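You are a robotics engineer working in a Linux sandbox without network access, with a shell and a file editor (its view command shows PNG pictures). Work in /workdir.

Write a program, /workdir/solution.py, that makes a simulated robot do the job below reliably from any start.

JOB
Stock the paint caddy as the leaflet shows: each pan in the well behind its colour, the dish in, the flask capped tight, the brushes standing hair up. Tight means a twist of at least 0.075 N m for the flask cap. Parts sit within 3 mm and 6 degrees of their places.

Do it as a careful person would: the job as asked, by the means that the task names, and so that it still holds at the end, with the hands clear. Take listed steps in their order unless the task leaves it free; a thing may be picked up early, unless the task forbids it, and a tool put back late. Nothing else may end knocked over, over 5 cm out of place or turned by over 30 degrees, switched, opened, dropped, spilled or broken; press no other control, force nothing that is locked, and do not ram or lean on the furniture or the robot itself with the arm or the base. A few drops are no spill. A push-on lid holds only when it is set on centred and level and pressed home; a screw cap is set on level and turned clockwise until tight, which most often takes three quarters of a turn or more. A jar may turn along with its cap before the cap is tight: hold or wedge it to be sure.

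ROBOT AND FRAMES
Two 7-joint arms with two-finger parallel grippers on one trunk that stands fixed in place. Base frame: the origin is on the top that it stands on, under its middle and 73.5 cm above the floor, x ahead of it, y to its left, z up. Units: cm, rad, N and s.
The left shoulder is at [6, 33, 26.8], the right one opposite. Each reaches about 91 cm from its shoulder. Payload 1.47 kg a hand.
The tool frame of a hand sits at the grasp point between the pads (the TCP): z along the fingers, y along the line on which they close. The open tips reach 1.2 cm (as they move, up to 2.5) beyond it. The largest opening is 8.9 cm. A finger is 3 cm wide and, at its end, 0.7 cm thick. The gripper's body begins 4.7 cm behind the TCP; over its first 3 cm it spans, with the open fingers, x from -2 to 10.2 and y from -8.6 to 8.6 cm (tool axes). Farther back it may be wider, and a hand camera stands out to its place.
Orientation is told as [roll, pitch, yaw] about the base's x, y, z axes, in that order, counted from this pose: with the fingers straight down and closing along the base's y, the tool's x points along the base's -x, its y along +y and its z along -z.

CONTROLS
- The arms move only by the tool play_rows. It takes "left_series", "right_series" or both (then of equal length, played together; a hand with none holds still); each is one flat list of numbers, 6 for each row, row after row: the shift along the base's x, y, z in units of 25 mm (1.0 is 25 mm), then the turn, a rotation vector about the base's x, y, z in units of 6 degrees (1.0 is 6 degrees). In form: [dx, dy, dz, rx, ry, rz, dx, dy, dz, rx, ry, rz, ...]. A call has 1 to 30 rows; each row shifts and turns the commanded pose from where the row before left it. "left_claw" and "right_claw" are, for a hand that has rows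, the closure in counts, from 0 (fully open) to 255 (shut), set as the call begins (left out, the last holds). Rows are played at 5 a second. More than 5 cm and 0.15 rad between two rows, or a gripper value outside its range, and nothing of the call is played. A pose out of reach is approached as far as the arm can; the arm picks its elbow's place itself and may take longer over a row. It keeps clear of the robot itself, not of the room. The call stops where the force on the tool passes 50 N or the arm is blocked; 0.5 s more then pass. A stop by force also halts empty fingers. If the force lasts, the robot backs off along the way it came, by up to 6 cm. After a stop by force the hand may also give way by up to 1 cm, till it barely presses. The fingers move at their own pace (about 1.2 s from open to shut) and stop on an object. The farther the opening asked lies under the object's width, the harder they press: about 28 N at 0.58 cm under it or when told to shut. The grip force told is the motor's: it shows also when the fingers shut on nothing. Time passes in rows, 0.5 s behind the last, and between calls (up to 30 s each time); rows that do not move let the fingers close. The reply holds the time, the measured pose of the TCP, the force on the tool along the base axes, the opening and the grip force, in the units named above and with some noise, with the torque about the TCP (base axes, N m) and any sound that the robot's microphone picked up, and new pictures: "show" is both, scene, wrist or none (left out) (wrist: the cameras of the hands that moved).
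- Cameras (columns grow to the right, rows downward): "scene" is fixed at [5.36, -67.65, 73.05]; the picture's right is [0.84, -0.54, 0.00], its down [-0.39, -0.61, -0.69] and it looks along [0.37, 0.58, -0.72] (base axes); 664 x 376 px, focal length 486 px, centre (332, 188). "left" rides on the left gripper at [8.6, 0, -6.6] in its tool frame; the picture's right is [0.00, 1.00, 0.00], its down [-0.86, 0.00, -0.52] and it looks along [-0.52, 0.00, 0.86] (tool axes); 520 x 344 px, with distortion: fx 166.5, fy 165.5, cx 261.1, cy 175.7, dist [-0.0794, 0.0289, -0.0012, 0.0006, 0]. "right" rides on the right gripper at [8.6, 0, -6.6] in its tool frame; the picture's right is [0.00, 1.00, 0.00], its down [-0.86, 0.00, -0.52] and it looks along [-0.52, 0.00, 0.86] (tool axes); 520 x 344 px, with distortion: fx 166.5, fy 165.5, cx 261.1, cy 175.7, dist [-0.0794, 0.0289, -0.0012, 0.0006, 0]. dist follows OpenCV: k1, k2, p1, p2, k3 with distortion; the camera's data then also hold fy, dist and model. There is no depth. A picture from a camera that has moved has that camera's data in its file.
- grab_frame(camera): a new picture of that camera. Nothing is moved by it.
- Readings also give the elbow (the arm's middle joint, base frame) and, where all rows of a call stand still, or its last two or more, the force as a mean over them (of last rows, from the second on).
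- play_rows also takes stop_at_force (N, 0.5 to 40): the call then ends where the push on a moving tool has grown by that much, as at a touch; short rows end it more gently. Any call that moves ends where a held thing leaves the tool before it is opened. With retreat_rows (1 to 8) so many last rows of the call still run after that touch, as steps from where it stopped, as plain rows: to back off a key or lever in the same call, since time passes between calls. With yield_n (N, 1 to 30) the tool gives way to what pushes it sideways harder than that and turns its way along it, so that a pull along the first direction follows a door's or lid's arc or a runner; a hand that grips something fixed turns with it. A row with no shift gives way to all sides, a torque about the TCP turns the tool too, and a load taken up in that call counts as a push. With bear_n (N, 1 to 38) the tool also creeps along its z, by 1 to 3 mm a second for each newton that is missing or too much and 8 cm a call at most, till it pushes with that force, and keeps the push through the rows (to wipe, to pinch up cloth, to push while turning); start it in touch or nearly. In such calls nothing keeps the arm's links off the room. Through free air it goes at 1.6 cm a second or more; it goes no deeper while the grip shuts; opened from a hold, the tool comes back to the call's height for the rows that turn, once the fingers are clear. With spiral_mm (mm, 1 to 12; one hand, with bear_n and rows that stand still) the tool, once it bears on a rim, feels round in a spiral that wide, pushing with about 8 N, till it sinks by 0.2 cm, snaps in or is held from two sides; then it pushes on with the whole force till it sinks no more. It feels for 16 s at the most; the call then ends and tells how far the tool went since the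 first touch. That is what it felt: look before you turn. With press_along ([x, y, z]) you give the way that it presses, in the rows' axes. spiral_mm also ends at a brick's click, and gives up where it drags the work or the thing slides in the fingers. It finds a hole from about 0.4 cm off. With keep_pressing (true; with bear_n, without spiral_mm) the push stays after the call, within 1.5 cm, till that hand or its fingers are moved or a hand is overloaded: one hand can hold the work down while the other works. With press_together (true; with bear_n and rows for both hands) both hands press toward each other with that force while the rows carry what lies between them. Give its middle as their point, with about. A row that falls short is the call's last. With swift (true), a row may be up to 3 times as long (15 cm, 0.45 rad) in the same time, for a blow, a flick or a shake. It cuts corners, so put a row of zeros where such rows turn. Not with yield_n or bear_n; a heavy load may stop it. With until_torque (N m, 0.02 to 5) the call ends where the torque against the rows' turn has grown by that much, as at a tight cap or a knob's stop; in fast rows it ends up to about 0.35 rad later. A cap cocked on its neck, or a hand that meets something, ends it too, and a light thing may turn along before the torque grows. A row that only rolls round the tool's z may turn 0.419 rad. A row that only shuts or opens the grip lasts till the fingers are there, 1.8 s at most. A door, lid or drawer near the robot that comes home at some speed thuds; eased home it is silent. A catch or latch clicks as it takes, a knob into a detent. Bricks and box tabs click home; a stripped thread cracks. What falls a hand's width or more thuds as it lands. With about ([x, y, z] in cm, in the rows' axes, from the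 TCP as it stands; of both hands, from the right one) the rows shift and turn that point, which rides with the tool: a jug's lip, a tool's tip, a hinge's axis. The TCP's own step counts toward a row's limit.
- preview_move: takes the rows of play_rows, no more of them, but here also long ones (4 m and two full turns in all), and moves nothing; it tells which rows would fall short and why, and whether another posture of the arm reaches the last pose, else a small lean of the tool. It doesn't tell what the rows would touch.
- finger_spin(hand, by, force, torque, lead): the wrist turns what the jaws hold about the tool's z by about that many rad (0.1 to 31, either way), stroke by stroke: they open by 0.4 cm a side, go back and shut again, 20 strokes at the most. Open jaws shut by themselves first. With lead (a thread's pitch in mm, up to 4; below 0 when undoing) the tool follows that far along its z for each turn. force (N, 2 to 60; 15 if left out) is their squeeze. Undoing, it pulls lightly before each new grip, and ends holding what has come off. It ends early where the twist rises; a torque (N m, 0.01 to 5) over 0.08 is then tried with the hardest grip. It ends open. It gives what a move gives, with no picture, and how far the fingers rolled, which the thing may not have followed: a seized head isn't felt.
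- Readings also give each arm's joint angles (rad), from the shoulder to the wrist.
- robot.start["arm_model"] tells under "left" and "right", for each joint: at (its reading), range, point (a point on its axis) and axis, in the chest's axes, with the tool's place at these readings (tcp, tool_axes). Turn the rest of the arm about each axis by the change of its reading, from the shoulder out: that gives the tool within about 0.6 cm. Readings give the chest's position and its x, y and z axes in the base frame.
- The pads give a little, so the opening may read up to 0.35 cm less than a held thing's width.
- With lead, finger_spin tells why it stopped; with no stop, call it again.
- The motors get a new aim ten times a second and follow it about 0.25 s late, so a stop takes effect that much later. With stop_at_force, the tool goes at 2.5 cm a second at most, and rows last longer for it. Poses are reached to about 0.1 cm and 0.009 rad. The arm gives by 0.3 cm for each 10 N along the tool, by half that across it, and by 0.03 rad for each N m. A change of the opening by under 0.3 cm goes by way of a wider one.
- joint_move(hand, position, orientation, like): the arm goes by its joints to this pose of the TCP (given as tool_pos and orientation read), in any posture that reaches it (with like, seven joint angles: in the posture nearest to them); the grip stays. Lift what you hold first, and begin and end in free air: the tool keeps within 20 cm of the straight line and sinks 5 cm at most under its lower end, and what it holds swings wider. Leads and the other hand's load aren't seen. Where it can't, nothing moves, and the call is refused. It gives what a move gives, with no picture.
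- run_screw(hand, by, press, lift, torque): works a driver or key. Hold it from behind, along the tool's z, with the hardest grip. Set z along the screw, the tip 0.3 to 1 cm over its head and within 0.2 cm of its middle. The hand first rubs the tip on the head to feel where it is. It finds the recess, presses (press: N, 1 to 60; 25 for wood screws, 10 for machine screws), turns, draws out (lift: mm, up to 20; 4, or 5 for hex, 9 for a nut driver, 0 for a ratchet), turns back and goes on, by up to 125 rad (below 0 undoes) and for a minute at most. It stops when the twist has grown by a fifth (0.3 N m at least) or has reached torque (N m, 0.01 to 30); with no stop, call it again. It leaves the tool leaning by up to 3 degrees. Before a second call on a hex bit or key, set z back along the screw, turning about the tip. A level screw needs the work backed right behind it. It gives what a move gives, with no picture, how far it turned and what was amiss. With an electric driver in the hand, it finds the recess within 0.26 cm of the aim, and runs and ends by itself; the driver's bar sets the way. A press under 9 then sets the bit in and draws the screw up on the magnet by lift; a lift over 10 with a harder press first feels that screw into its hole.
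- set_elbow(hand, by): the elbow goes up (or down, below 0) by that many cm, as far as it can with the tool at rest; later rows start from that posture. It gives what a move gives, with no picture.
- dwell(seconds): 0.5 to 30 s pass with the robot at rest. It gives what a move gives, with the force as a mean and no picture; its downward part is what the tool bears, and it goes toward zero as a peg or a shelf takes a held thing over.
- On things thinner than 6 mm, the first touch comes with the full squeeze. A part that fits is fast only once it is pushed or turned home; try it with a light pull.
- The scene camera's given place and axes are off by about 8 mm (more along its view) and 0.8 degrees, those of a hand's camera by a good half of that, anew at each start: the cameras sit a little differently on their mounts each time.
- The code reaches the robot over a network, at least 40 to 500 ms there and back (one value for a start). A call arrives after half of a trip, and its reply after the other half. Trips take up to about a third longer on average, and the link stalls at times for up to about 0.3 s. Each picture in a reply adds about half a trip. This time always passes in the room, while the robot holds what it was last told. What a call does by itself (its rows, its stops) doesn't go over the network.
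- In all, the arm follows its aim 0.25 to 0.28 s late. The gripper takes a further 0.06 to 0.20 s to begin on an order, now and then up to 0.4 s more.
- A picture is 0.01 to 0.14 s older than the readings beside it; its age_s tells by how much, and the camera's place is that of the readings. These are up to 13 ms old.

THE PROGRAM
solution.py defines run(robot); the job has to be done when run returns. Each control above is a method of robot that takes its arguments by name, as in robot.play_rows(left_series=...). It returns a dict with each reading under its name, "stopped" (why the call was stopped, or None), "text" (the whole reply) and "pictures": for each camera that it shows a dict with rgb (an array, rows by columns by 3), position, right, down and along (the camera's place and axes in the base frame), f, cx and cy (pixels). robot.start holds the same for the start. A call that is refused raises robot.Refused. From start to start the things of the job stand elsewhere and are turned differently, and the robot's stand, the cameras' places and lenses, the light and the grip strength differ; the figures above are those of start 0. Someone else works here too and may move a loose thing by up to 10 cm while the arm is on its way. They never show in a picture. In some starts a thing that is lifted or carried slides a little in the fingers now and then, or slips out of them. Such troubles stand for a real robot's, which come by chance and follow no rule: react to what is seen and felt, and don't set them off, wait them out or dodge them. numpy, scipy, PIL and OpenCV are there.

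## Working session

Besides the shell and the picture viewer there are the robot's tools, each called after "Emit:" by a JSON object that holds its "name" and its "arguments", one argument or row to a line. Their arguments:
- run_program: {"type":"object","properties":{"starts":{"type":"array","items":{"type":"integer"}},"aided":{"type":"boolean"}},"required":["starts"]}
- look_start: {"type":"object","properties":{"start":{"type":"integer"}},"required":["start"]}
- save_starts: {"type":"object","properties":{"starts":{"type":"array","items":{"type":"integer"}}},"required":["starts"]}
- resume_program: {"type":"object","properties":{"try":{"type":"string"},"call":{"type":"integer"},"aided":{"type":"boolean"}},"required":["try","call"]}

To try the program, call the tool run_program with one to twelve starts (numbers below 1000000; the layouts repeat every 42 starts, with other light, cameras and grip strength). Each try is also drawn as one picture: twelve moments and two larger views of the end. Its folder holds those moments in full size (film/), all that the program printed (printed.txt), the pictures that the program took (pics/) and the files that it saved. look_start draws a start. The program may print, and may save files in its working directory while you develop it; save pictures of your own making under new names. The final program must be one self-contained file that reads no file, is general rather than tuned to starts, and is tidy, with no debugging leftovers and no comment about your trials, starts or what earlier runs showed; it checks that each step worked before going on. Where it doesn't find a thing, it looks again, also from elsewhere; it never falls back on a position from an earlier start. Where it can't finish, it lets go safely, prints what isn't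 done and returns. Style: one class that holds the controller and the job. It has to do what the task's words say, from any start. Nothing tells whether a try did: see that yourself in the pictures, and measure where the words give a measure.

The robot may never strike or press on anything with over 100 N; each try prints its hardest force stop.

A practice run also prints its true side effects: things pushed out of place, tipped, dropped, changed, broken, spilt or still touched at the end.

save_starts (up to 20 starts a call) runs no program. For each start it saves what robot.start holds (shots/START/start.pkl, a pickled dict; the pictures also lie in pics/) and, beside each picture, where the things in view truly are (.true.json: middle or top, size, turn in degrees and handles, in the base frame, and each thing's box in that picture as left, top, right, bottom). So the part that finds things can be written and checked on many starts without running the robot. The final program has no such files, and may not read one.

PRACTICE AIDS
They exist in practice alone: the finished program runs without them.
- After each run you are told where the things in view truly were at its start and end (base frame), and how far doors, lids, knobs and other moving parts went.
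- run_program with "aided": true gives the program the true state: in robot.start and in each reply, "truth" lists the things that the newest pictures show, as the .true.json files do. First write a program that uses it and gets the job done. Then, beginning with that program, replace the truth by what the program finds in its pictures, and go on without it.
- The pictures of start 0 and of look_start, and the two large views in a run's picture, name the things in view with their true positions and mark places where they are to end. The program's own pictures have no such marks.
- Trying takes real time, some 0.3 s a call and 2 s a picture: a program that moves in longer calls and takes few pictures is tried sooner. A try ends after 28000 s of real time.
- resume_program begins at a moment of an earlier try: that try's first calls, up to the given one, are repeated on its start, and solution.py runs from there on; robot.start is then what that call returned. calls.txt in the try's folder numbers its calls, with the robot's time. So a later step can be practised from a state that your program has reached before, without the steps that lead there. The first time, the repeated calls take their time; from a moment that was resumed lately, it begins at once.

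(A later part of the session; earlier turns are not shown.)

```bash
        floor = apply(thing.pose, thing.shape.corners)[:, 2].min()

        def grasp(cost, point, pitch, yaw, width, lead, twist=0.0):
            stance = grasp_stance(point, pitch, yaw + twist, width, lead)
            hold = inverse(tool_frame(stance)) @ nudged(thing.pose, thing.middle, np.array([0, 0, 0, 0, 0, twist]))
            return [SimpleNamespace(cost=cost + extra, stance=stance, hold=hold, width=width,
                                    opening=round(width + room + 2.8 * abs(twist), 1))
                    for room, extra in ((1.4, 0), (0.8, 0.3))]

        if thing.kind == "brush":
            yaw = heading(-thing.pose[:3, 2])
            return [way for pitch, along in itertools.product((-0.5, -0.35, -0.15), (6.5, 5.5)) for way in grasp(
                4 * (0.5 + pitch) + 0.3 * (6.5 - along), np.r_[apply(thing.pose, (0, 0, along))[:2], max(middle[2] - 0.95, 0.12)],
                pitch, yaw, thing.width, 1.5 * pitch)]
        pitches = (0, 0.3, -0.3, 0.45, -0.45, 0.6, -0.6)
        if anyhow:
            sides = [(quarter * np.pi / 2, 2.0 if quarter % 2 else 3.2, twist)
                     for quarter in range(4) for twist in ((0, 0.3, -0.3, 0.6, -0.6) if quarter % 2 else (0,))]
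            return [way for pitch in pitches for yaw, width, twist in sides for way in grasp(
                2 * abs(pitch) + 2 * abs(twist), np.r_[middle[:2], floor + 0.25], pitch, own_yaw + yaw, width, 0, twist)]
        return [way for pitch in pitches[:1 if thing.kind == "cap" else None]
                for yaw in own_yaw + np.arange(0, 6.28, 2 * np.pi / min(thing.turns, 12))
                for way in grasp(4 * abs(pitch), np.r_[middle[:2], floor + thing.tips], pitch, yaw, thing.width, 2 * pitch)]

    def strain(self, hand, stance, opening, thing):
        """A cost for standing there: cramped room and a wrist turned far count; infinite if it will not do."""
        gap, (_, _, _, pitch, yaw) = self.gap(tool_frame(stance), hand_shape(opening), thing), self.polar(hand, stance)
        if gap < 0.25:
            return np.inf
        return 1.5 * max(0.7 - gap, 0) + 0.03 * abs(yaw - np.pi) ** 2

    def settings(self, hand, thing, hold, width, goal, turns):
        """The stances, best first and with their costs, that bring a held thing to a goal."""
        ways = []
        for yaw in np.arange(turns) * 2 * np.pi / turns:
            stance = stance_of(goal @ frame(axes=turn(yaw)) @ inverse(hold))
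            ways.append((self.strain(hand, stance, round(width + 1.0, 1), thing), stance))
        return sorted((way for way in ways if np.isfinite(way[0])), key=lambda way: way[0])

    def plan(self, thing, goal, turns, anyhow=False):
        """The hand and grasp with which a thing can best be both picked up and brought to a goal, or None."""
        ways, settings, verdicts = [], {}, {}
        for hand in HANDS:
            for grasp in self.grasps(thing, anyhow):
                cost = grasp.cost + self.strain(hand, grasp.stance, grasp.opening, thing)
                cost += 3.0 * (hand != ("left" if thing.kind == "brush" else "right"))
                if np.isfinite(cost):
                    ways.append((cost, hand, grasp))

        def reaches(hand, stance):
            key = (hand, *np.round(tool_frame(stance), 1).ravel())
            if key not in verdicts:
                verdicts[key] = self.reaches(hand, stance)
            return verdicts[key]

        best = (np.inf, None)
        for cost, hand, grasp in sorted(ways, key=lambda way: way[0]):
            if cost < best[0] - 0.4 and reaches(hand, grasp.stance):
                for extra, stance in self.settings(hand, thing, grasp.hold, grasp.width, goal, turns):
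                    if cost + extra < best[0] and reaches(hand, stance):
                        best = (cost + extra, (hand, grasp))
        return best[1]

    def free_spot(self):
        """A pose on the table, among the places where things stood, with the most room for a hand."""
        area = cv2.convexHull(np.float32(self.table_points))
        spots = [np.array([x, y]) for x in np.arange(16, 46, 1.5) for y in np.arange(-70, 20, 1.5)
                 if cv2.pointPolygonTest(area, (x, y), False) > 0]
        edges = np.vstack([apply(pose, shape.points)[:, :2] for shape, pose in self.obstacles()])

        def merit(spot):
            radius = length(spot - self.arms["right"].base)
            inside = (abs(apply(inverse(self.caddy), np.r_[spot, 0])[:2]) < (13.5, 7.5)).all()
            return min(length(edges - spot).min(), 6) - 0.5 * max(24 - radius, 0) - 0.02 * radius - 99 * inside

        return frame((*max(spots, key=merit), 0))
E
cat > src/70_handle.py <<'E'

    # ------------------------------------------------------------ handling

    def pick(self, hand, thing, grasp):
        """Look at the thing from close by, then take hold of it; tells whether it is held."""
        arm = self.arms[hand]
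        if not self.travel(hand, backed(grasp.stance, 3.5), grasp.opening):
            self.unreachable.append((hand, grasp.stance))
            return False
        before, thing.pose = thing.pose, self.find_again(self.look(hand), thing)
        if thing.pose is None:
            return False
        stance = stance_of(thing.pose @ inverse(before) @ tool_frame(grasp.stance))
        if not self.move(hand, [backed(stance, 2.5), stance], stop_at_force=6):
            if not self.readings["stopped"] or "force" not in self.readings["stopped"]:
                self.unreachable.append((hand, grasp.stance))
            if length(self.tool(hand)[:3, 3] - stance[:3]) > 0.3:
                self.move(hand, [backed(self.stance(hand), 3.5)])
                return False
        self.grip(hand, 0)
        if not self.holding(hand, grasp.width):
            self.grip(hand, grasp.opening)
            self.move(hand, [backed(self.stance(hand), 3.5)])
            thing.pose = None
            return False
        short = apply(inverse(self.tool(hand)), stance[:3]) * (1, 0, 1)
        arm.load, arm.hold, arm.width, thing.pose = thing, frame(short) @ grasp.hold, grasp.width, None
        return True

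    def lower(self, hand, stance, depth):
        """Lower the load to a stance through a rim that is depth above it, feeling for the way in if need be."""
        self.move(hand, [raised(stance, depth + 0.4)])
        self.move(hand, [raised(stance, -0.3)], step=0.25, stop_at_force=3)
        if depth and self.tool(hand)[2, 3] > stance[2] + 0.2:
            self.take_reply(hand, self.robot.play_rows(**{hand + "_series": [0.0] * 12}, bear_n=8, spiral_mm=4,
                                                       press_along=[0, 0, -1]))
        return self.tool(hand)[2, 3] < stance[2] + max(0.3, depth / 2)

    def let_go(self, hand):
        arm = self.arms[hand]
        arm.load.pose, arm.load = self.tool(hand) @ arm.hold, None
        self.grip(hand, arm.width + 1.0)
        self.move(hand, [backed(self.stance(hand), 3.5)])

    def put(self, hand, spot=None):
        """Bring the load into its seat, or to a spot on the table, and keep hold of it; tells whether it is there."""
        arm = self.arms[hand]
        thing, stance = arm.load, None
        depth, turns = (thing.rim - thing.seat[2, 3], thing.turns) if spot is None else (0, 12)

        def settings():
            goal = self.caddy @ thing.seat if spot is None else spot
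            return [stance for _, stance in self.settings(hand, thing, arm.hold, arm.width, goal, turns)]

        for _ in range(5):
            if stance is None:
                stance = next((way for way in settings() if self.reaches(hand, way)), None)
                if stance is None:
                    return False
                arrived = self.travel(hand, raised(stance, depth + 1.5))
            else:
                arrived = self.move(hand, [raised(self.stance(hand), stance[2] + depth + 1.5 - self.stance(hand)[2]),
                                           raised(stance, depth + 1.5)])
            if not self.holding(hand, arm.width):
                arm.load = None
                return False
            if not arrived:
                self.unreachable.append((hand, stance))
                stance = None
                continue
            view = self.look(hand)
            arm.hold = self.measure_hold(view, thing, arm.hold)
            if spot is None and not self.track_caddy(view, self.screens() + placed_hulls(thing.shape, view.tool @ arm.hold)):
                return False
            stance = min(settings(), key=lambda way: abs(wrap(way[4] - stance[4])), default=None)
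            if stance is None or abs(wrap(stance[4] - self.stance(hand)[4])) > 0.5:
                stance = None
            elif self.lower(hand, stance, depth):
                return True
        return False

    def tighten(self, hand):
        """Screw the held cap down until it takes the twist."""
        for _ in range(3):
            reply = self.robot.finger_spin(hand=hand, by=9.0, torque=0.11, lead=3.0)
            self.take_reply(hand, reply)
            if reply["stopped"]:
                return True
        return False

    def stock(self, thing):
        """Bring one thing to its seat, trying again after what goes wrong on the way."""
        for attempt in range(8):
            if thing.pose is None:
                self.search(thing, attempt)
                if thing.pose is None:
                    continue
            spot, way = None, self.plan(thing, self.caddy @ thing.seat, thing.turns)
            if way is None and thing.kind == "pan":
                spot = self.free_spot()
                way = self.plan(thing, spot, 12, anyhow=True)
            if way is None:
                return False
            hand = way[0]
            for other in HANDS:
                if other != hand and length(self.stance(other)[:3] - self.from_polar(other, PARKS[other])[:3]) > 2:
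                    self.park(other)
            if not self.pick(hand, thing, way[1]):
                continue
            seated = self.put(hand, spot) and spot is None
            if self.arms[hand].load is None:
                continue
            if seated and thing.kind == "cap":
                self.tighten(hand)
            self.let_go(hand)
            if seated:
                turned = wrap(heading(thing.pose[:3, 0]) - heading(self.caddy[:3, 0]), 2 * np.pi / thing.turns)
                goal = slid(self.caddy @ thing.seat, (0, 0, heading(thing.pose[:3, 0]) - heading(self.caddy[:3, 0]) - turned))
                pose, off = self.misplacement([self.look(hand)], thing, goal)
                thing.pose, thing.done = goal, True
                return True
        return False

    def work(self):
        self.survey()
        for thing in self.things:
            if not self.stock(thing):
                print(f"Not done: the {thing.name} is not in its place.")
        for hand in HANDS:
            self.park(hand)
E
cat > src/99_run.py <<'E'


def run(robot):
    CaddyStocker(robot).work()
E
cat > tmp/dbg.py <<'E'


def run(robot):
    import pickle,traceback,time
    np.set_printoptions(suppress=True,precision=2,linewidth=250)
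    robot=_Rec(robot); c=CaddyStocker(robot); ev=open('ev.pkl','wb'); last={}
    def P(*a): print('[%d %.0fs]'%(robot.n,c.readings['t']),*a)
    def pp(p): return None if p is None else (p[:3,3],round(float(np.degrees(heading(p[:,0]))),1),'tilt',round(float(np.degrees(np.arccos(min(1,p[2,2])))),1))
    def tr(name):
        T=robot.truth or []; key=name.replace(' pan',' paint pan')
        return [(t['centre'],t['yaw'],t['tilt']) for t in T if t['name'].endswith(key)]
    def hook(name,fn):
        old=getattr(c,name)
        def new(*a,**k):
            t=time.process_time(); r=old(*a,**k); last['dt']=time.process_time()-t
            try: fn(r,*a,**k)
            except Exception: traceback.print_exc()
            return r
        setattr(c,name,new)
    def dump(*a): pickle.dump((robot.n,)+a,ev); ev.flush()
    hook('calibrate',lambda r,h:(P('calib',h,r is not None,pp(c.caddy),c.arms[h].mount.round(3).tolist()),dump('calib',h,c.caddy,c.arms[h].mount)))
    hook('find_things',lambda r,v,th,*a,**k:(P('found; missing',[t.name for t in th if t.pose is None],'leaflets',[pp(p)[:2] for p in c.leaflets],'dt %.1f'%last['dt']),dump('things',{t.name:t.pose for t in c.things},c.leaflets)))
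    hook('plan',lambda r,t,*a,**k:P('PLAN',t.name,k,None if r is None else (r[0],c.polar(r[0],r[1].stance),r[1].opening),'dt %.1f'%last['dt']))
    hook('travel',lambda r,h,t,*a:None if r else P('  travel FAILED',h,t,c.stance(h),c.readings['stopped'],robot.refused))
    def fa(r,v,t):
        p=t.pose if r is None else r; sc=c.screens(t)
        P('  again',t.name,'ok' if r is not None else 'LOST',apply(p,t.middle),'d',(p-t.pose)[:2,3],'sc %.2f miss %.2f'%(shape_score([v],t.shape,p,sc)[0],colour_miss([v],t,p,sc)),tr(t.name)); dump('again',t.name,t.pose,r)
    hook('find_again',fa)
    hook('pick',lambda r,h,t,g:P('  pick',r,'w',c.opening(h),'' if r else c.readings['stopped']))
    def mh(r,v,t,h0):
        d=apply(r,t.middle)-apply(h0,t.middle); a=spin_of(r[:3,:3]@h0[:3,:3].T)[1]
        P('  hold d',d[[0,2]],'%.1f deg'%np.degrees(a),'sc %.2f'%shape_score([v],t.shape,v.tool@r)[0],apply(v.tool@r,t.middle),tr(t.name)); dump('hold',t.name,h0,r)
    hook('measure_hold',mh)
    hook('track_caddy',lambda r,*a:(P('  caddy',r,pp(c.caddy)[:2]) if not r or length((c.caddy-last.get('cad',c.caddy))[:2,3])>.08 else None,last.update(cad=c.caddy)))
    hook('lower',lambda r,h,s,d:P('  lower',r,'err',c.tool(h)[:3,3]-s[:3],'pitch %.2f'%s[3],'spiral' if 'spiral_mm' in robot.last[1] else '',(c.readings['stopped'] or '')[32:90]))
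    hook('put',lambda r,h,*a:None if r else P('  put FAILED w',c.opening(h),c.readings['stopped']))
    def mp(r,v,t,g):
        P('  placed',t.name,'off %.2f'%r[1],None if r[0] is None else (apply(r[0],t.middle)-apply(g,t.middle),'sc %.2f'%shape_score(v,t.shape,r[0],c.screens(t))[0]),'goal',apply(g,t.middle),tr(t.name)); dump('placed',t.name,g,r)
    hook('misplacement',mp)
    hook('tighten',lambda r,h:P('  tighten',r,c.readings['text'].replace('\n',' | ')))
    try: c.work()
    except Exception: traceback.print_exc(); P('CRASH')
    P('END', 'done',sum(t.done for t in c.things)); print('.\n'*3)
E
cat > tmp/rec.py <<'E'

class _Rec:
    """development only: records every call"""
    def __init__(s,r):
        import pickle; s.pk=pickle; s.n=0; s.truth=None; s.refused=None; s.last=None
        s.r=r; s.start=r.start; s.Refused=r.Refused; s.f=open('log.pkl','wb'); s.pk.dump(('start',{},r.start),s.f)
    def __getattr__(s,n):
        def call(**k):
            s.refused=None
            try: o=getattr(s.r,n)(**k)
            except s.Refused as e: s.refused=str(e); print('   REFUSED',n,e); raise
            s.n+=1; s.last=(n,k); s.pk.dump((n,k,o),s.f); s.f.flush()
            if n=='grab_frame': s.truth=o.get('truth')
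            return o
        return call
E
./build.sh tmp/rec.py tmp/dbg.py
cat > tmp/k1.py <<'E'
from off import *
import time
class R: pass
L,d=loadrun('011',2); r=R(); r.start=L[0][2]; c=CaddyStocker(r)
for n,k,o in L[1:40:4]:
    if 'right_tool_pos' in o:
        c.readings=o
        for h in HANDS: print(h,(arm_chain(c.arms[h],np.array(o[h+'_joint angles']))[0]-c.tool(h))[:3].round(2).ravel())
for h in HANDS:
    for p in SURVEYS[h]+[PARKS[h],(28,0,14,0,4.8),(28,0,13,0,3.3),(28,0,12,.4,1.7),(24,0,13,0,3),(22,0,3,0,3),(20,0,3,0,3),(10,0,3,.45,.4),(10,0,3,-.45,3.14),(52,0,14,0,3),(66,0,3,0,3),(70,0,3,0,3),(35,0,7,1.07,1.57),(35,0,7,1.07,4.7),(35,0,7,1.07,2.3)]:
        t=time.time(); print(h,p,upright_posture(c.arms[h],c.from_polar(h,p)),round(time.time()-t,3))
M,cad=pickle.load(open(d+'/cal.pkl','rb')); V=views_of(L,M); c.caddy=cad; c.leaflets=find_leaflets(V); t=time.time(); c.find_things(V,c.things); print(time.time()-t)
r.preview_move=lambda **k:{'text':''}
for th in c.things:
    t=time.time(); w=c.plan(th,c.caddy@th.seat,th.turns); print(th.name,th.pose[:3,3],w and (w[0],c.polar(w[0],w[1].stance),w[1].opening),round(time.time()-t,1))
print(c.free_spot()[:3,3])
E
cd tmp && python3 k1.py
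```

```text
right [ 0.   -0.   -0.    0.02 -0.   -0.   -0.    0.01  0.   -0.    0.   -0.05]
left [ 0.    0.   -0.   -0.04  0.   -0.   -0.    0.05  0.    0.   -0.   -0.01]
right [-0.   -0.    0.    0.01 -0.    0.   -0.    0.02 -0.   -0.    0.    0.  ]
left [-0.   -0.    0.    0.01 -0.    0.   -0.   -0.01  0.   -0.    0.    0.02]
right [-0.    0.   -0.   -0.05  0.    0.    0.    0.   -0.   -0.   -0.   -0.03]
left [-0.   -0.    0.    0.01 -0.    0.   -0.   -0.02  0.   -0.    0.    0.02]
right [ 0.    0.    0.    0.05  0.   -0.   -0.    0.01  0.    0.    0.    0.03]
left [-0.   -0.    0.    0.01 -0.    0.   -0.   -0.01  0.   -0.    0.    0.02]
right [ 0.    0.    0.    0.04  0.   -0.   -0.    0.01  0.   -0.    0.    0.04]
left [-0.   -0.   -0.    0.01 -0.    0.   -0.   -0.04  0.   -0.    0.    0.03]
right [-0.   -0.    0.    0.04 -0.    0.    0.    0.01 -0.   -0.   -0.    0.04]
left [ 0.   -0.   -0.   -0.04 -0.    0.    0.   -0.    0.    0.    0.   -0.02]
right (29, -1.05, 16, 0.45, 0.8) [-0.857 -0.22   0.     2.467 -0.262  1.282  2.659] 0.002
right (29, -0.45, 16, 0.45, 0.8) [-0.257 -0.22   0.     2.467 -0.262  1.282  2.659] 0.001
right (29, 0.15, 16, 0.45, 0.8) [ 0.343 -0.22   0.     2.467 -0.262  1.282  2.659] 0.001
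right (29, 0.75, 16, 0.45, 0.8) [ 0.943 -0.22   0.     2.467 -0.262  1.282  2.659] 0.001
right (42, 1.0, 16, 0.4, 1.5) [ 1.181 -0.004  0.     2.267 -0.455  1.032  2.09 ] 0.001
right (42, 0.55, 16, 0.4, 1.5) [ 0.731 -0.004  0.     2.267 -0.455  1.032  2.09 ] 0.001
right (42, 0.05, 16, 0.4, 1.5) [ 0.231 -0.004  0.     2.267 -0.455  1.032  2.09 ] 0.001
right (42, -0.45, 16, 0.4, 1.5) [-0.269 -0.004  0.     2.267 -0.455  1.032  2.09 ] 0.001
right (32, -0.95, 28, 0, 2.0) [-0.95  -0.544  0.     2.391  0.     1.294  1.142] 0.001
right (28, 0, 14, 0, 4.8) [-0.001 -0.555  0.     2.815  0.     0.882 -1.659] 0.001
right (28, 0, 13, 0, 3.3) [-0.    -0.531  0.     2.831  0.     0.842 -0.158] 0.001
right (28, 0, 12, 0.4, 1.7) [ 0.258 -0.453  0.     2.829 -0.52   0.89   2.057] 0.001
right (24, 0, 13, 0, 3) [-0.    -0.729  0.     2.947  0.     0.923  0.142] 0.001
right (22, 0, 3, 0, 3) None 0.001
right (20, 0, 3, 0, 3) None 0.001
right (10, 0, 3, 0.45, 0.4) None 0.001
right (10, 0, 3, -0.45, 3.14) None 0.001
right (52, 0, 14, 0, 3) [-0.     0.261  0.     1.977  0.     0.903  0.141] 0.001
right (66, 0, 3, 0, 3) [-0.     0.885  0.     1.305  0.     0.951  0.141] 0.001
right (70, 0, 3, 0, 3) [-0.     1.076  0.     0.959  0.     1.107  0.142] 0.002
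right (35, 0, 7, 1.07, 1.57) [ 0.518  0.353  0.     2.34  -0.903  1.325  2.742] 0.002
right (35, 0, 7, 1.07, 4.7) [-0.521  0.347  0.     2.348  0.913  1.319 -2.742] 0.002
right (35, 0, 7, 1.07, 2.3) [ 0.515  0.057  0.     2.793 -1.618  1.032  2.809] 0.002
left (44, -1.0, 19, 0.45, 1.0) [ 0.831  0.17   0.     1.943  0.335  1.355 -2.437] 0.001
left (42, -0.5, 19, 0.4, 1.5) [ 0.312 -0.048  0.     2.227  0.433  1.111 -2.054] 0.001
left (33, -0.4, 19, 0.45, 0.8) [ 0.222 -0.132  0.     2.288  0.262  1.367 -2.623] 0.001
left (42, 0, 19, 0.4, 1.5) [-0.188 -0.048  0.     2.227  0.433  1.111 -2.054] 0.001
left (30, 0.0, 27, 0, 1.6) [ 0.    -0.616  0.     2.468  0.     1.29  -1.541] 0.001
left (28, 0, 14, 0, 4.8) [ 0.    -0.555  0.     2.814  0.     0.882  1.659] 0.001
left (28, 0, 13, 0, 3.3) [ 0.    -0.531  0.     2.831  0.     0.842  0.159] 0.001
left (28, 0, 12, 0.4, 1.7) [-0.258 -0.453  0.     2.829  0.52   0.89  -2.057] 0.001
left (24, 0, 13, 0, 3) [ 0.    -0.729  0.     2.947  0.     0.924 -0.141] 0.001
left (22, 0, 3, 0, 3) None 0.001
left (20, 0, 3, 0, 3) None 0.001
left (10, 0, 3, 0.45, 0.4) None 0.001
left (10, 0, 3, -0.45, 3.14) None 0.001
left (52, 0, 14, 0, 3) [ 0.     0.261  0.     1.976 -0.     0.904 -0.141] 0.001
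left (66, 0, 3, 0, 3) [ 0.     0.886  0.     1.305 -0.     0.951 -0.141] 0.001
left (70, 0, 3, 0, 3) [ 0.     1.076  0.     0.959 -0.     1.107 -0.141] 0.002
left (35, 0, 7, 1.07, 1.57) [-0.518  0.353  0.     2.339  0.903  1.325 -2.742] 0.002
left (35, 0, 7, 1.07, 4.7) [ 0.521  0.348  0.     2.348 -0.913  1.319  2.742] 0.002
left (35, 0, 7, 1.07, 2.3) [-0.516  0.058  0.     2.793  1.618  1.032 -2.809] 0.002
14.534146785736084
blue pan [ 11.691 -16.331  -0.   ] ('right', array([17.733,  1.245,  3.539,  0.3  ,  0.396]), 4.6) 0.1
purple pan [ 52.135 -25.854  -0.   ] ('right', array([46.673,  0.154,  3.205,  0.   ,  4.527]), 4.6) 0.1
pink pan [ 29.362 -27.138  -0.   ] ('right', array([24.075,  0.246,  3.205,  0.   ,  4.387]), 4.0) 0.1
red pan [ 45.777 -19.926  -0.   ] ('right', array([41.86 ,  0.318,  3.205,  0.   ,  4.2  ]), 4.6) 0.1
orange pan [ 22.473 -31.452  -0.   ] ('right', array([16.587,  0.105,  3.623, -0.6  ,  4.414]), 4.6) 0.2
yellow pan [ 34.906 -28.569  -0.   ] ('right', array([29.232,  0.152,  3.205,  0.   ,  1.599]), 4.6) 0.1
black pan [ 38.739 -22.388  -0.   ] ('right', array([34.405,  0.314,  3.205,  0.   ,  1.677]), 4.6) 0.1
grey pan [ 30.164 -21.441  -0.   ] ('right', array([26.778,  0.447,  3.205,  0.   ,  3.979]), 4.6) 0.1
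brown pan [ 40.238 -32.26   -0.   ] ('right', array([34.232,  0.022,  3.205,  0.   ,  2.066]), 4.6) 0.1
beige pan [ 17.823 -21.149  -0.   ] ('right', array([16.832,  0.796,  3.613, -0.45 ,  4.101]), 4.6) 0.2
green pan [ 40.509 -27.177   0.   ] ('right', array([34.985,  0.167,  3.205,  0.   ,  1.649]), 4.6) 0.1
teal pan [ 28.095 -33.787  -0.   ] ('right', array([22.19 , -0.039,  3.539, -0.3  ,  2.43 ]), 4.6) 0.1
dish [ 42.929 -13.195  -0.   ] ('right', array([41.897,  0.493,  3.07 ,  0.   ,  3.198]), 6.9) 0.7
flask [43.842 -5.382  0.   ] ('right', array([46.842,  0.631,  5.041,  0.   ,  3.687]), 4.8) 0.2
cap [44.127  2.157 -0.   ] ('right', array([51.858,  0.745,  2.775,  0.   ,  2.912]), 4.2) 0.1
black brush [27.061 23.751  1.974] ('left', array([29.484, -0.317,  3.927, -0.5  ,  3.467]), 2.5) 0.1
blue brush [27.055 16.66   1.957] ('left', array([32.41 , -0.527,  3.903, -0.5  ,  3.672]), 2.3) 0.1
red brush [27.057 20.27   1.856] ('left', array([30.757, -0.426,  3.794, -0.5  ,  3.569]), 2.1) 0.1
[ 35.5 -17.5   0. ]
```

```bash
cd /workdir && ls && wc -l src/* tmp/*.py && cat build.sh && cat src/00_head.py src/10_geom.py src/12_robot.py src/15_model.py
```

```text
build.sh
pics
runs
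shots
solution.py
src
start0
tmp
    14 src/00_head.py
   170 src/10_geom.py
    74 src/12_robot.py
    68 src/15_model.py
   142 src/20_vision.py
   102 src/25_caddy.py
   121 src/30_search.py
   152 src/40_ctrl.py
   111 src/50_see.py
    82 src/60_plan.py
   130 src/70_handle.py
     4 src/99_run.py
    48 tmp/ba.py
    36 tmp/base.py
    13 tmp/d1.py
    21 tmp/d2.py
    31 tmp/d3.py
    43 tmp/dbg.py
     5 tmp/f1.py
    14 tmp/f2.py
    12 tmp/f3.py
    15 tmp/fing.py
    16 tmp/k1.py
    20 tmp/lib0.py
    10 tmp/mont.py
     8 tmp/mont2.py
    55 tmp/off.py
    12 tmp/r.py
    38 tmp/r2.py
    15 tmp/rec.py
    10 tmp/s3.py
  1166 tmp/sol_core.py
    10 tmp/st2.py
    14 tmp/stats.py
    47 tmp/t1.py
    33 tmp/t2.py
    11 tmp/tri.py
    14 tmp/view.py
  2887 total
#!/bin/bash
# build.sh [tail files...]  -> solution.py
cd /workdir
cat src/[0-8]*.py > tmp/sol_core.py
if [ $# -eq 0 ]; then cat tmp/sol_core.py src/99_run.py > solution.py; else cat tmp/sol_core.py "$@" > solution.py; fi
python3 -c "import ast;ast.parse(open('solution.py').read())"
"""Stock the paint caddy in the leaflet's order: pans, dish, flask, cap, brushes.

Everything is found with the hand cameras, which are first calibrated on the caddy's colour marks.
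Lengths are in cm, angles in rad, forces in N. A pose is a 4 x 4 matrix in the base frame. A stance
(x, y, z, pitch, yaw) is a pose of the tool in which the jaws close level.
"""
import functools
import itertools
from types import SimpleNamespace

import cv2
import numpy as np
from scipy.optimize import least_squares, linear_sum_assignment
from scipy.spatial.transform import Rotation

# ---------------------------------------------------------------- geometry

FINGERS_DOWN = np.diag([-1.0, 1.0, -1.0])


def turn(yaw=0.0, pitch=0.0, roll=0.0):
    """Rotation matrix: roll about x, then pitch about y, then yaw about z."""
    (cz, cy, cx), (sz, sy, sx) = np.cos([yaw, pitch, roll]), np.sin([yaw, pitch, roll])
    return np.array([[cz * cy, cz * sy * sx - sz * cx, cz * sy * cx + sz * sx],
                     [sz * cy, sz * sy * sx + cz * cx, sz * sy * cx - cz * sx],
                     [-sy, cy * sx, cy * cx]])


def spun(spin):
    return cv2.Rodrigues(np.asarray(spin, float))[0]


def spin_of(axes):
    return Rotation.from_matrix(axes).as_rotvec()


def frame(origin=(0, 0, 0), axes=np.eye(3)):
    result = np.eye(4)
    result[:3, :3], result[:3, 3] = axes, origin
    return result


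def inverse(pose):
    return frame(-pose[:3, 3] @ pose[:3, :3], pose[:3, :3].T)


def apply(pose, points):
    return np.asarray(points, float) @ pose[:3, :3].T + pose[:3, 3]


def nudged(pose, pivot, values):
    """A pose shifted by values[:3] and turned by values[3:] about a point of its own, along the outer axes."""
    point = apply(pose, pivot)
    return frame(point + values[:3], spun(values[3:])) @ frame(-point) @ pose


def slid(pose, values):
    """A pose shifted by values[:2] on the table and turned by values[2] about the upright."""
    return nudged(pose, (0, 0, 0), np.array([values[0], values[1], 0, 0, 0, values[2]]))


def wrap(angle, period=2 * np.pi):
    return (angle + period / 2) % period - period / 2


def heading(vector):
    return np.arctan2(vector[1], vector[0])


def length(vector):
    return np.linalg.norm(vector, axis=-1)


def tool_frame(stance):
    return frame(stance[:3], turn(stance[4], stance[3]) @ FINGERS_DOWN)


def stance_of(pose):
    yaw = heading(pose[:3, 1]) - np.pi / 2
    fingers = pose[:3, 2] @ turn(yaw)
    return np.r_[pose[:3, 3], np.arctan2(-fingers[0], -fingers[2]), yaw]


def raised(stance, by):
    return stance + (0, 0, by, 0, 0)


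def backed(stance, by):
    """A stance drawn back along its fingers."""
    return stance - np.r_[by * tool_frame(stance)[:3, 2], 0, 0]


def subdivide(stances, step, swing):
    """Stances along a way, at most step apart in place and swing in angle; the first is left out."""
    way = []
    for start, end in zip(stances, stances[1:]):
        change = np.r_[(end - start)[:3], wrap((end - start)[3:])]
        count = int(np.ceil(max(length(change[:3]) / step, length(change[3:]) / swing, 0.5)))
        way += [start + change * (i + 1) / count for i in range(count)]
    return way


def outline(half_x, half_y, corner=0.0):
    """Anticlockwise outline of a rectangle with rounded corners."""
    steps = np.arange(7.5, 90, 15) if corner else [45.0]
    points = []
    for quarter, signs in enumerate([(1, 1), (-1, 1), (-1, -1), (1, -1)]):
        for angle in np.radians(90 * quarter + np.array(steps)):
            bulge = corner * 1.005 * np.array([np.cos(angle), np.sin(angle)])
            points.append(np.array([half_x - corner, half_y - corner]) * signs + bulge)
    return np.array(points)


def circle(radius):
    return outline(radius, radius, radius)


def block(ring, low, high):
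    return [(ring, low, "sharp"), (ring, high, "sharp")]


def solid(*pieces, marks=(), spacing=0.3):
    """Edge model of a body made of convex pieces, each a rising list of levels (outline, z, rim).

    A "sharp" rim shows whenever one of its faces does, a "soft" one only as a silhouette, None never.
    Marks are further outlines (outline, z) on a top face. The model holds points along the edges with
    the normals of the two faces that meet there, and each piece's planes and corners.
    """
    rows, hulls, corners, up = [], [], [], np.array([0.0, 0.0, 1.0])

    def add(start, end, face_a, face_b, soft):
        count, along = max(1, round(length(end - start) / spacing)), (end - start) / length(end - start)
        for share in (np.arange(count) + 0.5) / count:
            rows.append(np.concatenate([start + share * (end - start), along, face_a, face_b, (soft, len(hulls))]))

    for levels in pieces:
        rings = np.array([np.c_[ring, np.full(len(ring), z)] for ring, z, _ in levels])
        sides = np.cross(np.roll(rings, -1, 1)[:-1] - rings[:-1], rings[1:] - rings[:-1])
        sides /= length(sides)[..., None]
        faces = [-up + 0 * sides[0], *sides, up + 0 * sides[0]]
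        for level, i in np.ndindex(rings.shape[:2]):
            if level:
                add(rings[level - 1, i], rings[level, i], faces[level][i - 1], faces[level][i], rings.shape[1] > 4)
            if levels[level][2]:
                add(rings[level, i - 1], rings[level, i], faces[level][i - 1], faces[level + 1][i - 1],
                    levels[level][2] == "soft")
        offsets = np.r_[(sides * rings[:-1]).sum(2).ravel(), levels[-1][1], -levels[0][1]]
        hulls.append((np.vstack([*sides, up, -up]), offsets))
        corners.append(rings.reshape(-1, 3))
    for ring, z in marks:
        for i in range(len(ring)):
            add(np.r_[ring[i - 1], z], np.r_[ring[i], z], up, up, False)
    rows = np.array(rows)
    return SimpleNamespace(points=rows[:, :3], along=rows[:, 3:6], face_a=rows[:, 6:9], face_b=rows[:, 9:12],
                           soft=rows[:, 12] > 0, piece=rows[:, 13], hulls=hulls, piece_corners=corners,
                           corners=np.vstack(corners), top=pieces[0][-1][:2])


def placed_hulls(shape, pose):
    """The planes of a shape's pieces in the base frame."""
    return [(normals @ pose[:3, :3].T, offsets + normals @ pose[:3, :3].T @ pose[:3, 3])
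            for normals, offsets in shape.hulls]


def hidden_by(hull, points, eye):
    """Which of the points a convex hull hides from the eye."""
    normals, offsets = hull
    room, rate = offsets - 0.02 - points @ normals.T, (eye - points) @ normals.T
    reach = room / np.where(np.abs(rate) < 1e-9, 1e-9, rate)
    return np.where(rate < 0, reach, 0).max(1) < np.where(rate >= 0, reach, 1).min(1)


def gap_between(shape, pose, other, other_pose):
    """The distance between two shapes or somewhat less, up to 3 cm; below zero if they overlap."""
    gap = 3.0
    for outer, inner, change in ((shape, other, inverse(pose) @ other_pose), (other, shape, inverse(other_pose) @ pose)):
        points = apply(change, np.vstack([inner.corners, inner.points]))
        for (normals, offsets), corners in zip(outer.hulls, outer.piece_corners):
            near = points[((points > corners.min(0) - gap) & (points < corners.max(0) + gap)).all(1)]
            if len(near):
                gap = min(gap, (near @ normals.T - offsets).max(1).min())
            if gap < 0:
                return gap
    return gap


# ---------------------------------------------------------------- the robot

HANDS = ("right", "left")
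CAMERA_ON_TOOL = frame((8.63, 0, -6.6), turn(0, -0.5425) @ turn(np.pi / 2))
FULL_OPENING, OPENING_PER_COUNT = 8.89, 0.0349
COLUMN = solid(block(circle(7.1), 0, 32), spacing=2.0)
POLE = solid(block(outline(9, 8), 0, 14), spacing=1.0)
TRANSIT_HEIGHTS = {"right": 13.0, "left": 19.0}

# Stances about an arm's own base: radius, bearing, z, pitch and yaw counted from the bearing.
PARKS = {"right": (32, -0.95, 28, 0, 2.0), "left": (30, 0.0, 27, 0, 1.6)}
SURVEYS = {"right": [(29, bearing, 16, 0.45, 0.8) for bearing in (-1.05, -0.45, 0.15, 0.75)]
           + [(42, bearing, 16, 0.4, 1.5) for bearing in (1.0, 0.55, 0.05, -0.45)],
           "left": [(44, -1.0, 19, 0.45, 1.0), (42, -0.5, 19, 0.4, 1.5), (33, -0.4, 19, 0.45, 0.8), (42, 0, 19, 0.4, 1.5)]}


def tip_reach(opening):
    """How far the finger tips stand beyond the TCP; they swing forward as they close."""
    return np.sqrt(5.5 ** 2 - (opening / 2 - 0.9) ** 2) - 3.0


@functools.lru_cache(maxsize=None)
def hand_shape(opening):
    """The hand in the tool's frame; its last two pieces lie behind its camera."""
    def piece(*levels):
        return [(outline(np.ptp(xs) / 2, np.ptp(ys) / 2) + (np.mean(xs), np.mean(ys)), z, "sharp") for xs, ys, z in levels]

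    tip, gap, wide, pieces = tip_reach(opening), opening / 2, (-1.55, 1.55), []
    for side in (-1, 1):
        end, finger, heel, knuckle = side * np.array([(gap, gap + 0.75), (gap, gap + 1.2), (gap, gap + 1.6),
                                                      (min(gap, 1.5), gap + 4.6)])
        pieces += [piece((wide, end, tip - 1.0), (wide, end, tip)),
                   piece((wide, finger, tip - 4.0), (wide, finger, tip - 1.0)),
                   piece((wide, knuckle, tip - 7.5), (wide, heel, tip - 4.0))]
    return solid(*pieces, piece(((-2.1, 2.1), (-5.8, 5.8), -7.5), ((-2.1, 2.1), (-5.3, 5.3), -4.4)),
                 piece(((2.0, 11.0), (-2.4, 2.4), -9.5), ((7.0, 10.3), (-2.4, 2.4), -5.6)),
                 piece(((-5.0, 5.0), (-5.0, 5.0), -30.0), ((-3.0, 3.0), (-5.5, 5.5), -7.5)), spacing=0.8)


def grasp_stance(point, pitch, yaw, width, lead):
    """The stance with its lowest finger corner level with the point and the tips' middle lead beyond it."""
    reach = tip_reach(width)
    offset = (reach * np.sin(pitch) - lead, 0, reach * np.cos(pitch) + 1.5 * abs(np.sin(pitch)))
    return np.r_[point + turn(yaw) @ offset, pitch, yaw]


def arm_chain(arm, angles):
    """The tool's pose at these joint angles, and how each joint moves and turns it."""
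    pose, points, axes = arm.chest, [], []
    for point, axis, change in zip(arm.points, arm.axes, angles - arm.angles):
        points.append(apply(pose, point))
        axes.append(pose[:3, :3] @ axis)
        pose = pose @ frame(point, spun(axis * change)) @ frame(-point)
    pose = pose @ arm.tool
    return pose, np.hstack([np.cross(axes, pose[:3, 3] - points), axes]).T


def upright_posture(arm, stance):
    """Joint angles that reach a stance with the elbow straight up, or None."""
    bearing, target = heading(stance[:2] - arm.base), tool_frame(stance)
    angles = np.array([arm.side * bearing, -0.1, 0, 2.3, 0, 1.0, arm.side * wrap(np.pi + bearing - stance[4])])
    for _ in range(30):
        pose, effect = arm_chain(arm, angles)
        miss = np.r_[(target - pose)[:3, 3] / 25, spin_of(target[:3, :3] @ pose[:3, :3].T)]
        if length(miss) < 0.004:
            angles[6] = wrap(angles[6])
            inside = (angles > arm.limits[:, 0] + 0.08).all() and (angles < arm.limits[:, 1] - 0.08).all()
            return angles if inside and angles[3] > 0.8 and angles[5] > 0.2 else None
        effect[:3], effect[:, 2] = effect[:3] / 25, 0
        step = effect.T @ np.linalg.solve(effect @ effect.T + 1e-3 * np.eye(6), miss)
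        angles += step * min(1, 0.3 / abs(step).max())
    return None


# ---------------------------------------------------------------- the things

# Colours as they look beside the table's grey; the paints are in the leaflet's order.
TABLE_RGB = np.array([118.0, 121.0, 130.0])
WOOD_RGB, WHITE_RGB, CAP_RGB, HAIR_RGB = (200, 165, 118), (200, 201, 205), (55, 95, 190), (108, 72, 52)
PAINTS = {"blue": (52, 80, 184), "purple": (102, 52, 142), "pink": (225, 131, 177), "red": (190, 46, 48),
          "orange": (219, 116, 50), "yellow": (216, 190, 46), "black": (46, 46, 49), "grey": (128, 132, 139),
          "brown": (101, 64, 47), "beige": (207, 179, 135), "green": (53, 130, 55), "teal": (47, 148, 151)}
HANDLES = {"black": (50, 50, 53), "blue": (54, 70, 142), "red": (146, 48, 50)}

# The caddy in its own frame: x along the rows toward the dish, y toward the brush holes.
CADDY_TOP = 2.8
WELLS = {colour: (2.8 - 2.8 * (i % 6), 1.6 if i < 6 else -4.0) for i, colour in enumerate(PAINTS)}
DISH_PLACE, FLASK_PLACE = (9.1, -3.5), (9.1, 4.1)
HOLES = {"black": (1.5, 5.7), "blue": (-4.5, 5.7), "red": (-10.5, 5.7)}
BRUSH_RADII = {"black": 0.55, "blue": 0.45, "red": 0.35}
MARKS = ([("label", colour, (x, y - 2.45, CADDY_TOP)) for colour, (x, y) in WELLS.items()]
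         + [("dot", colour, (x + 1.6, y, CADDY_TOP)) for colour, (x, y) in HOLES.items()]
         + [("hole", colour, (x, y, CADDY_TOP)) for colour, (x, y) in HOLES.items()])
MARK_PLACES = np.array([place for _, _, place in MARKS])
REST_HEIGHT = 1.35

CADDY = solid(block(outline(13.5, 7.5), 0, CADDY_TOP),
              marks=[(circle(2.85) + DISH_PLACE, CADDY_TOP), (outline(1.75, 1.75) + FLASK_PLACE, CADDY_TOP)])
LEAFLET = solid([(outline(20, 21.5) + (20, 0), 0, "sharp"), (outline(12, 21.5) + (28, 0), 27.5, "sharp")], spacing=1.0)
PAN = solid([(outline(0.91, 1.51), 0.87, None), (outline(0.91, 1.51), 1.43, "sharp")], block(outline(0.98, 1.57), 0, 0.87))
DISH = solid([(circle(2.75), 0, None), (circle(2.84), 1.68, "sharp")], marks=[(circle(2.5), 1.68)])
FLASK = solid(block(outline(1.69, 1.69, 0.39), 0, 4.68), [(circle(1.11), 4.68, None), (circle(1.11), 6.17, "sharp")],
              marks=[(circle(0.86), 6.17)])
CAP = solid(block(circle(1.4), 0, 1.4))


def brush_shape(radius):
    """A brush standing on its round end: handle, ferrule and hair."""
    end = [(circle(radius * np.sin(angle)), radius * (1 - np.cos(angle)), "soft") for angle in (0.4, 0.8, 1.2, 1.57)]
    return solid(end + [(circle(radius), 11.5, "sharp")],
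                 [(circle(radius), 11.5, None), (circle(0.8 * radius), 14.0, "sharp")],
                 [(circle(0.8 * radius), 14.0, None), (circle(0.8 * radius), 14.6, None), (circle(0.05), 16.0, None)])


def list_things():
    """The things of the job in the leaflet's order.

    Each has its seat in the caddy's frame, the height of the rim that it passes on its way there, its
    width in the jaws, the height on it down to which the finger tips may reach, the number of turns in
    which it looks the same (24 if round), and patches of points with the colour that they show.
    """
    def thing(name, shape, seat, rim, width, tips, turns, *patches):
        return SimpleNamespace(name=name, kind=name.split()[-1], shape=shape, seat=frame(seat), rim=rim, width=width,
                               tips=tips, turns=turns, patches=patches, pose=None, done=False,
                               middle=np.array([0, 0, shape.corners[:, 2].max() / 2]))

    def patch(half_x, half_y, z):
        return [(x * half_x, y * half_y, z) for x in (-1, 0, 1) for y in (-1, -0.5, 0, 0.5, 1)]

    pans = [thing(colour + " pan", PAN, (*well, 2.2), CADDY_TOP, 3.2, 0.75, 2, (patch(0.5, 1.0, 1.43), PAINTS[colour]))
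            for colour, well in WELLS.items()]
    brushes = [thing(colour + " brush", brush_shape(BRUSH_RADII[colour]), (*hole, 0.6), CADDY_TOP,
                     2 * BRUSH_RADII[colour], None, 24, ([(0, 0, z) for z in range(3, 12)], HANDLES[colour]),
                     ([(0, 0, z) for z in (14.3, 14.5, 14.7)], HAIR_RGB)) for colour, hole in HOLES.items()]
    return [*pans,
            thing("dish", DISH, (*DISH_PLACE, 2.2), CADDY_TOP, 5.55, 0.9, 24, (patch(1.2, 1.2, 0.8), WHITE_RGB)),
            thing("flask", FLASK, (*FLASK_PLACE, 1.2), CADDY_TOP, 3.4, 2.6, 4,
                  ([(*corner, 4.68) for corner in outline(1.2, 1.2)], WHITE_RGB)),
            thing("cap", CAP, (*FLASK_PLACE, 6.2), 7.4, 2.85, 0.3, 24, (patch(0.6, 0.6, 1.4), CAP_RGB)),
            *brushes]
```

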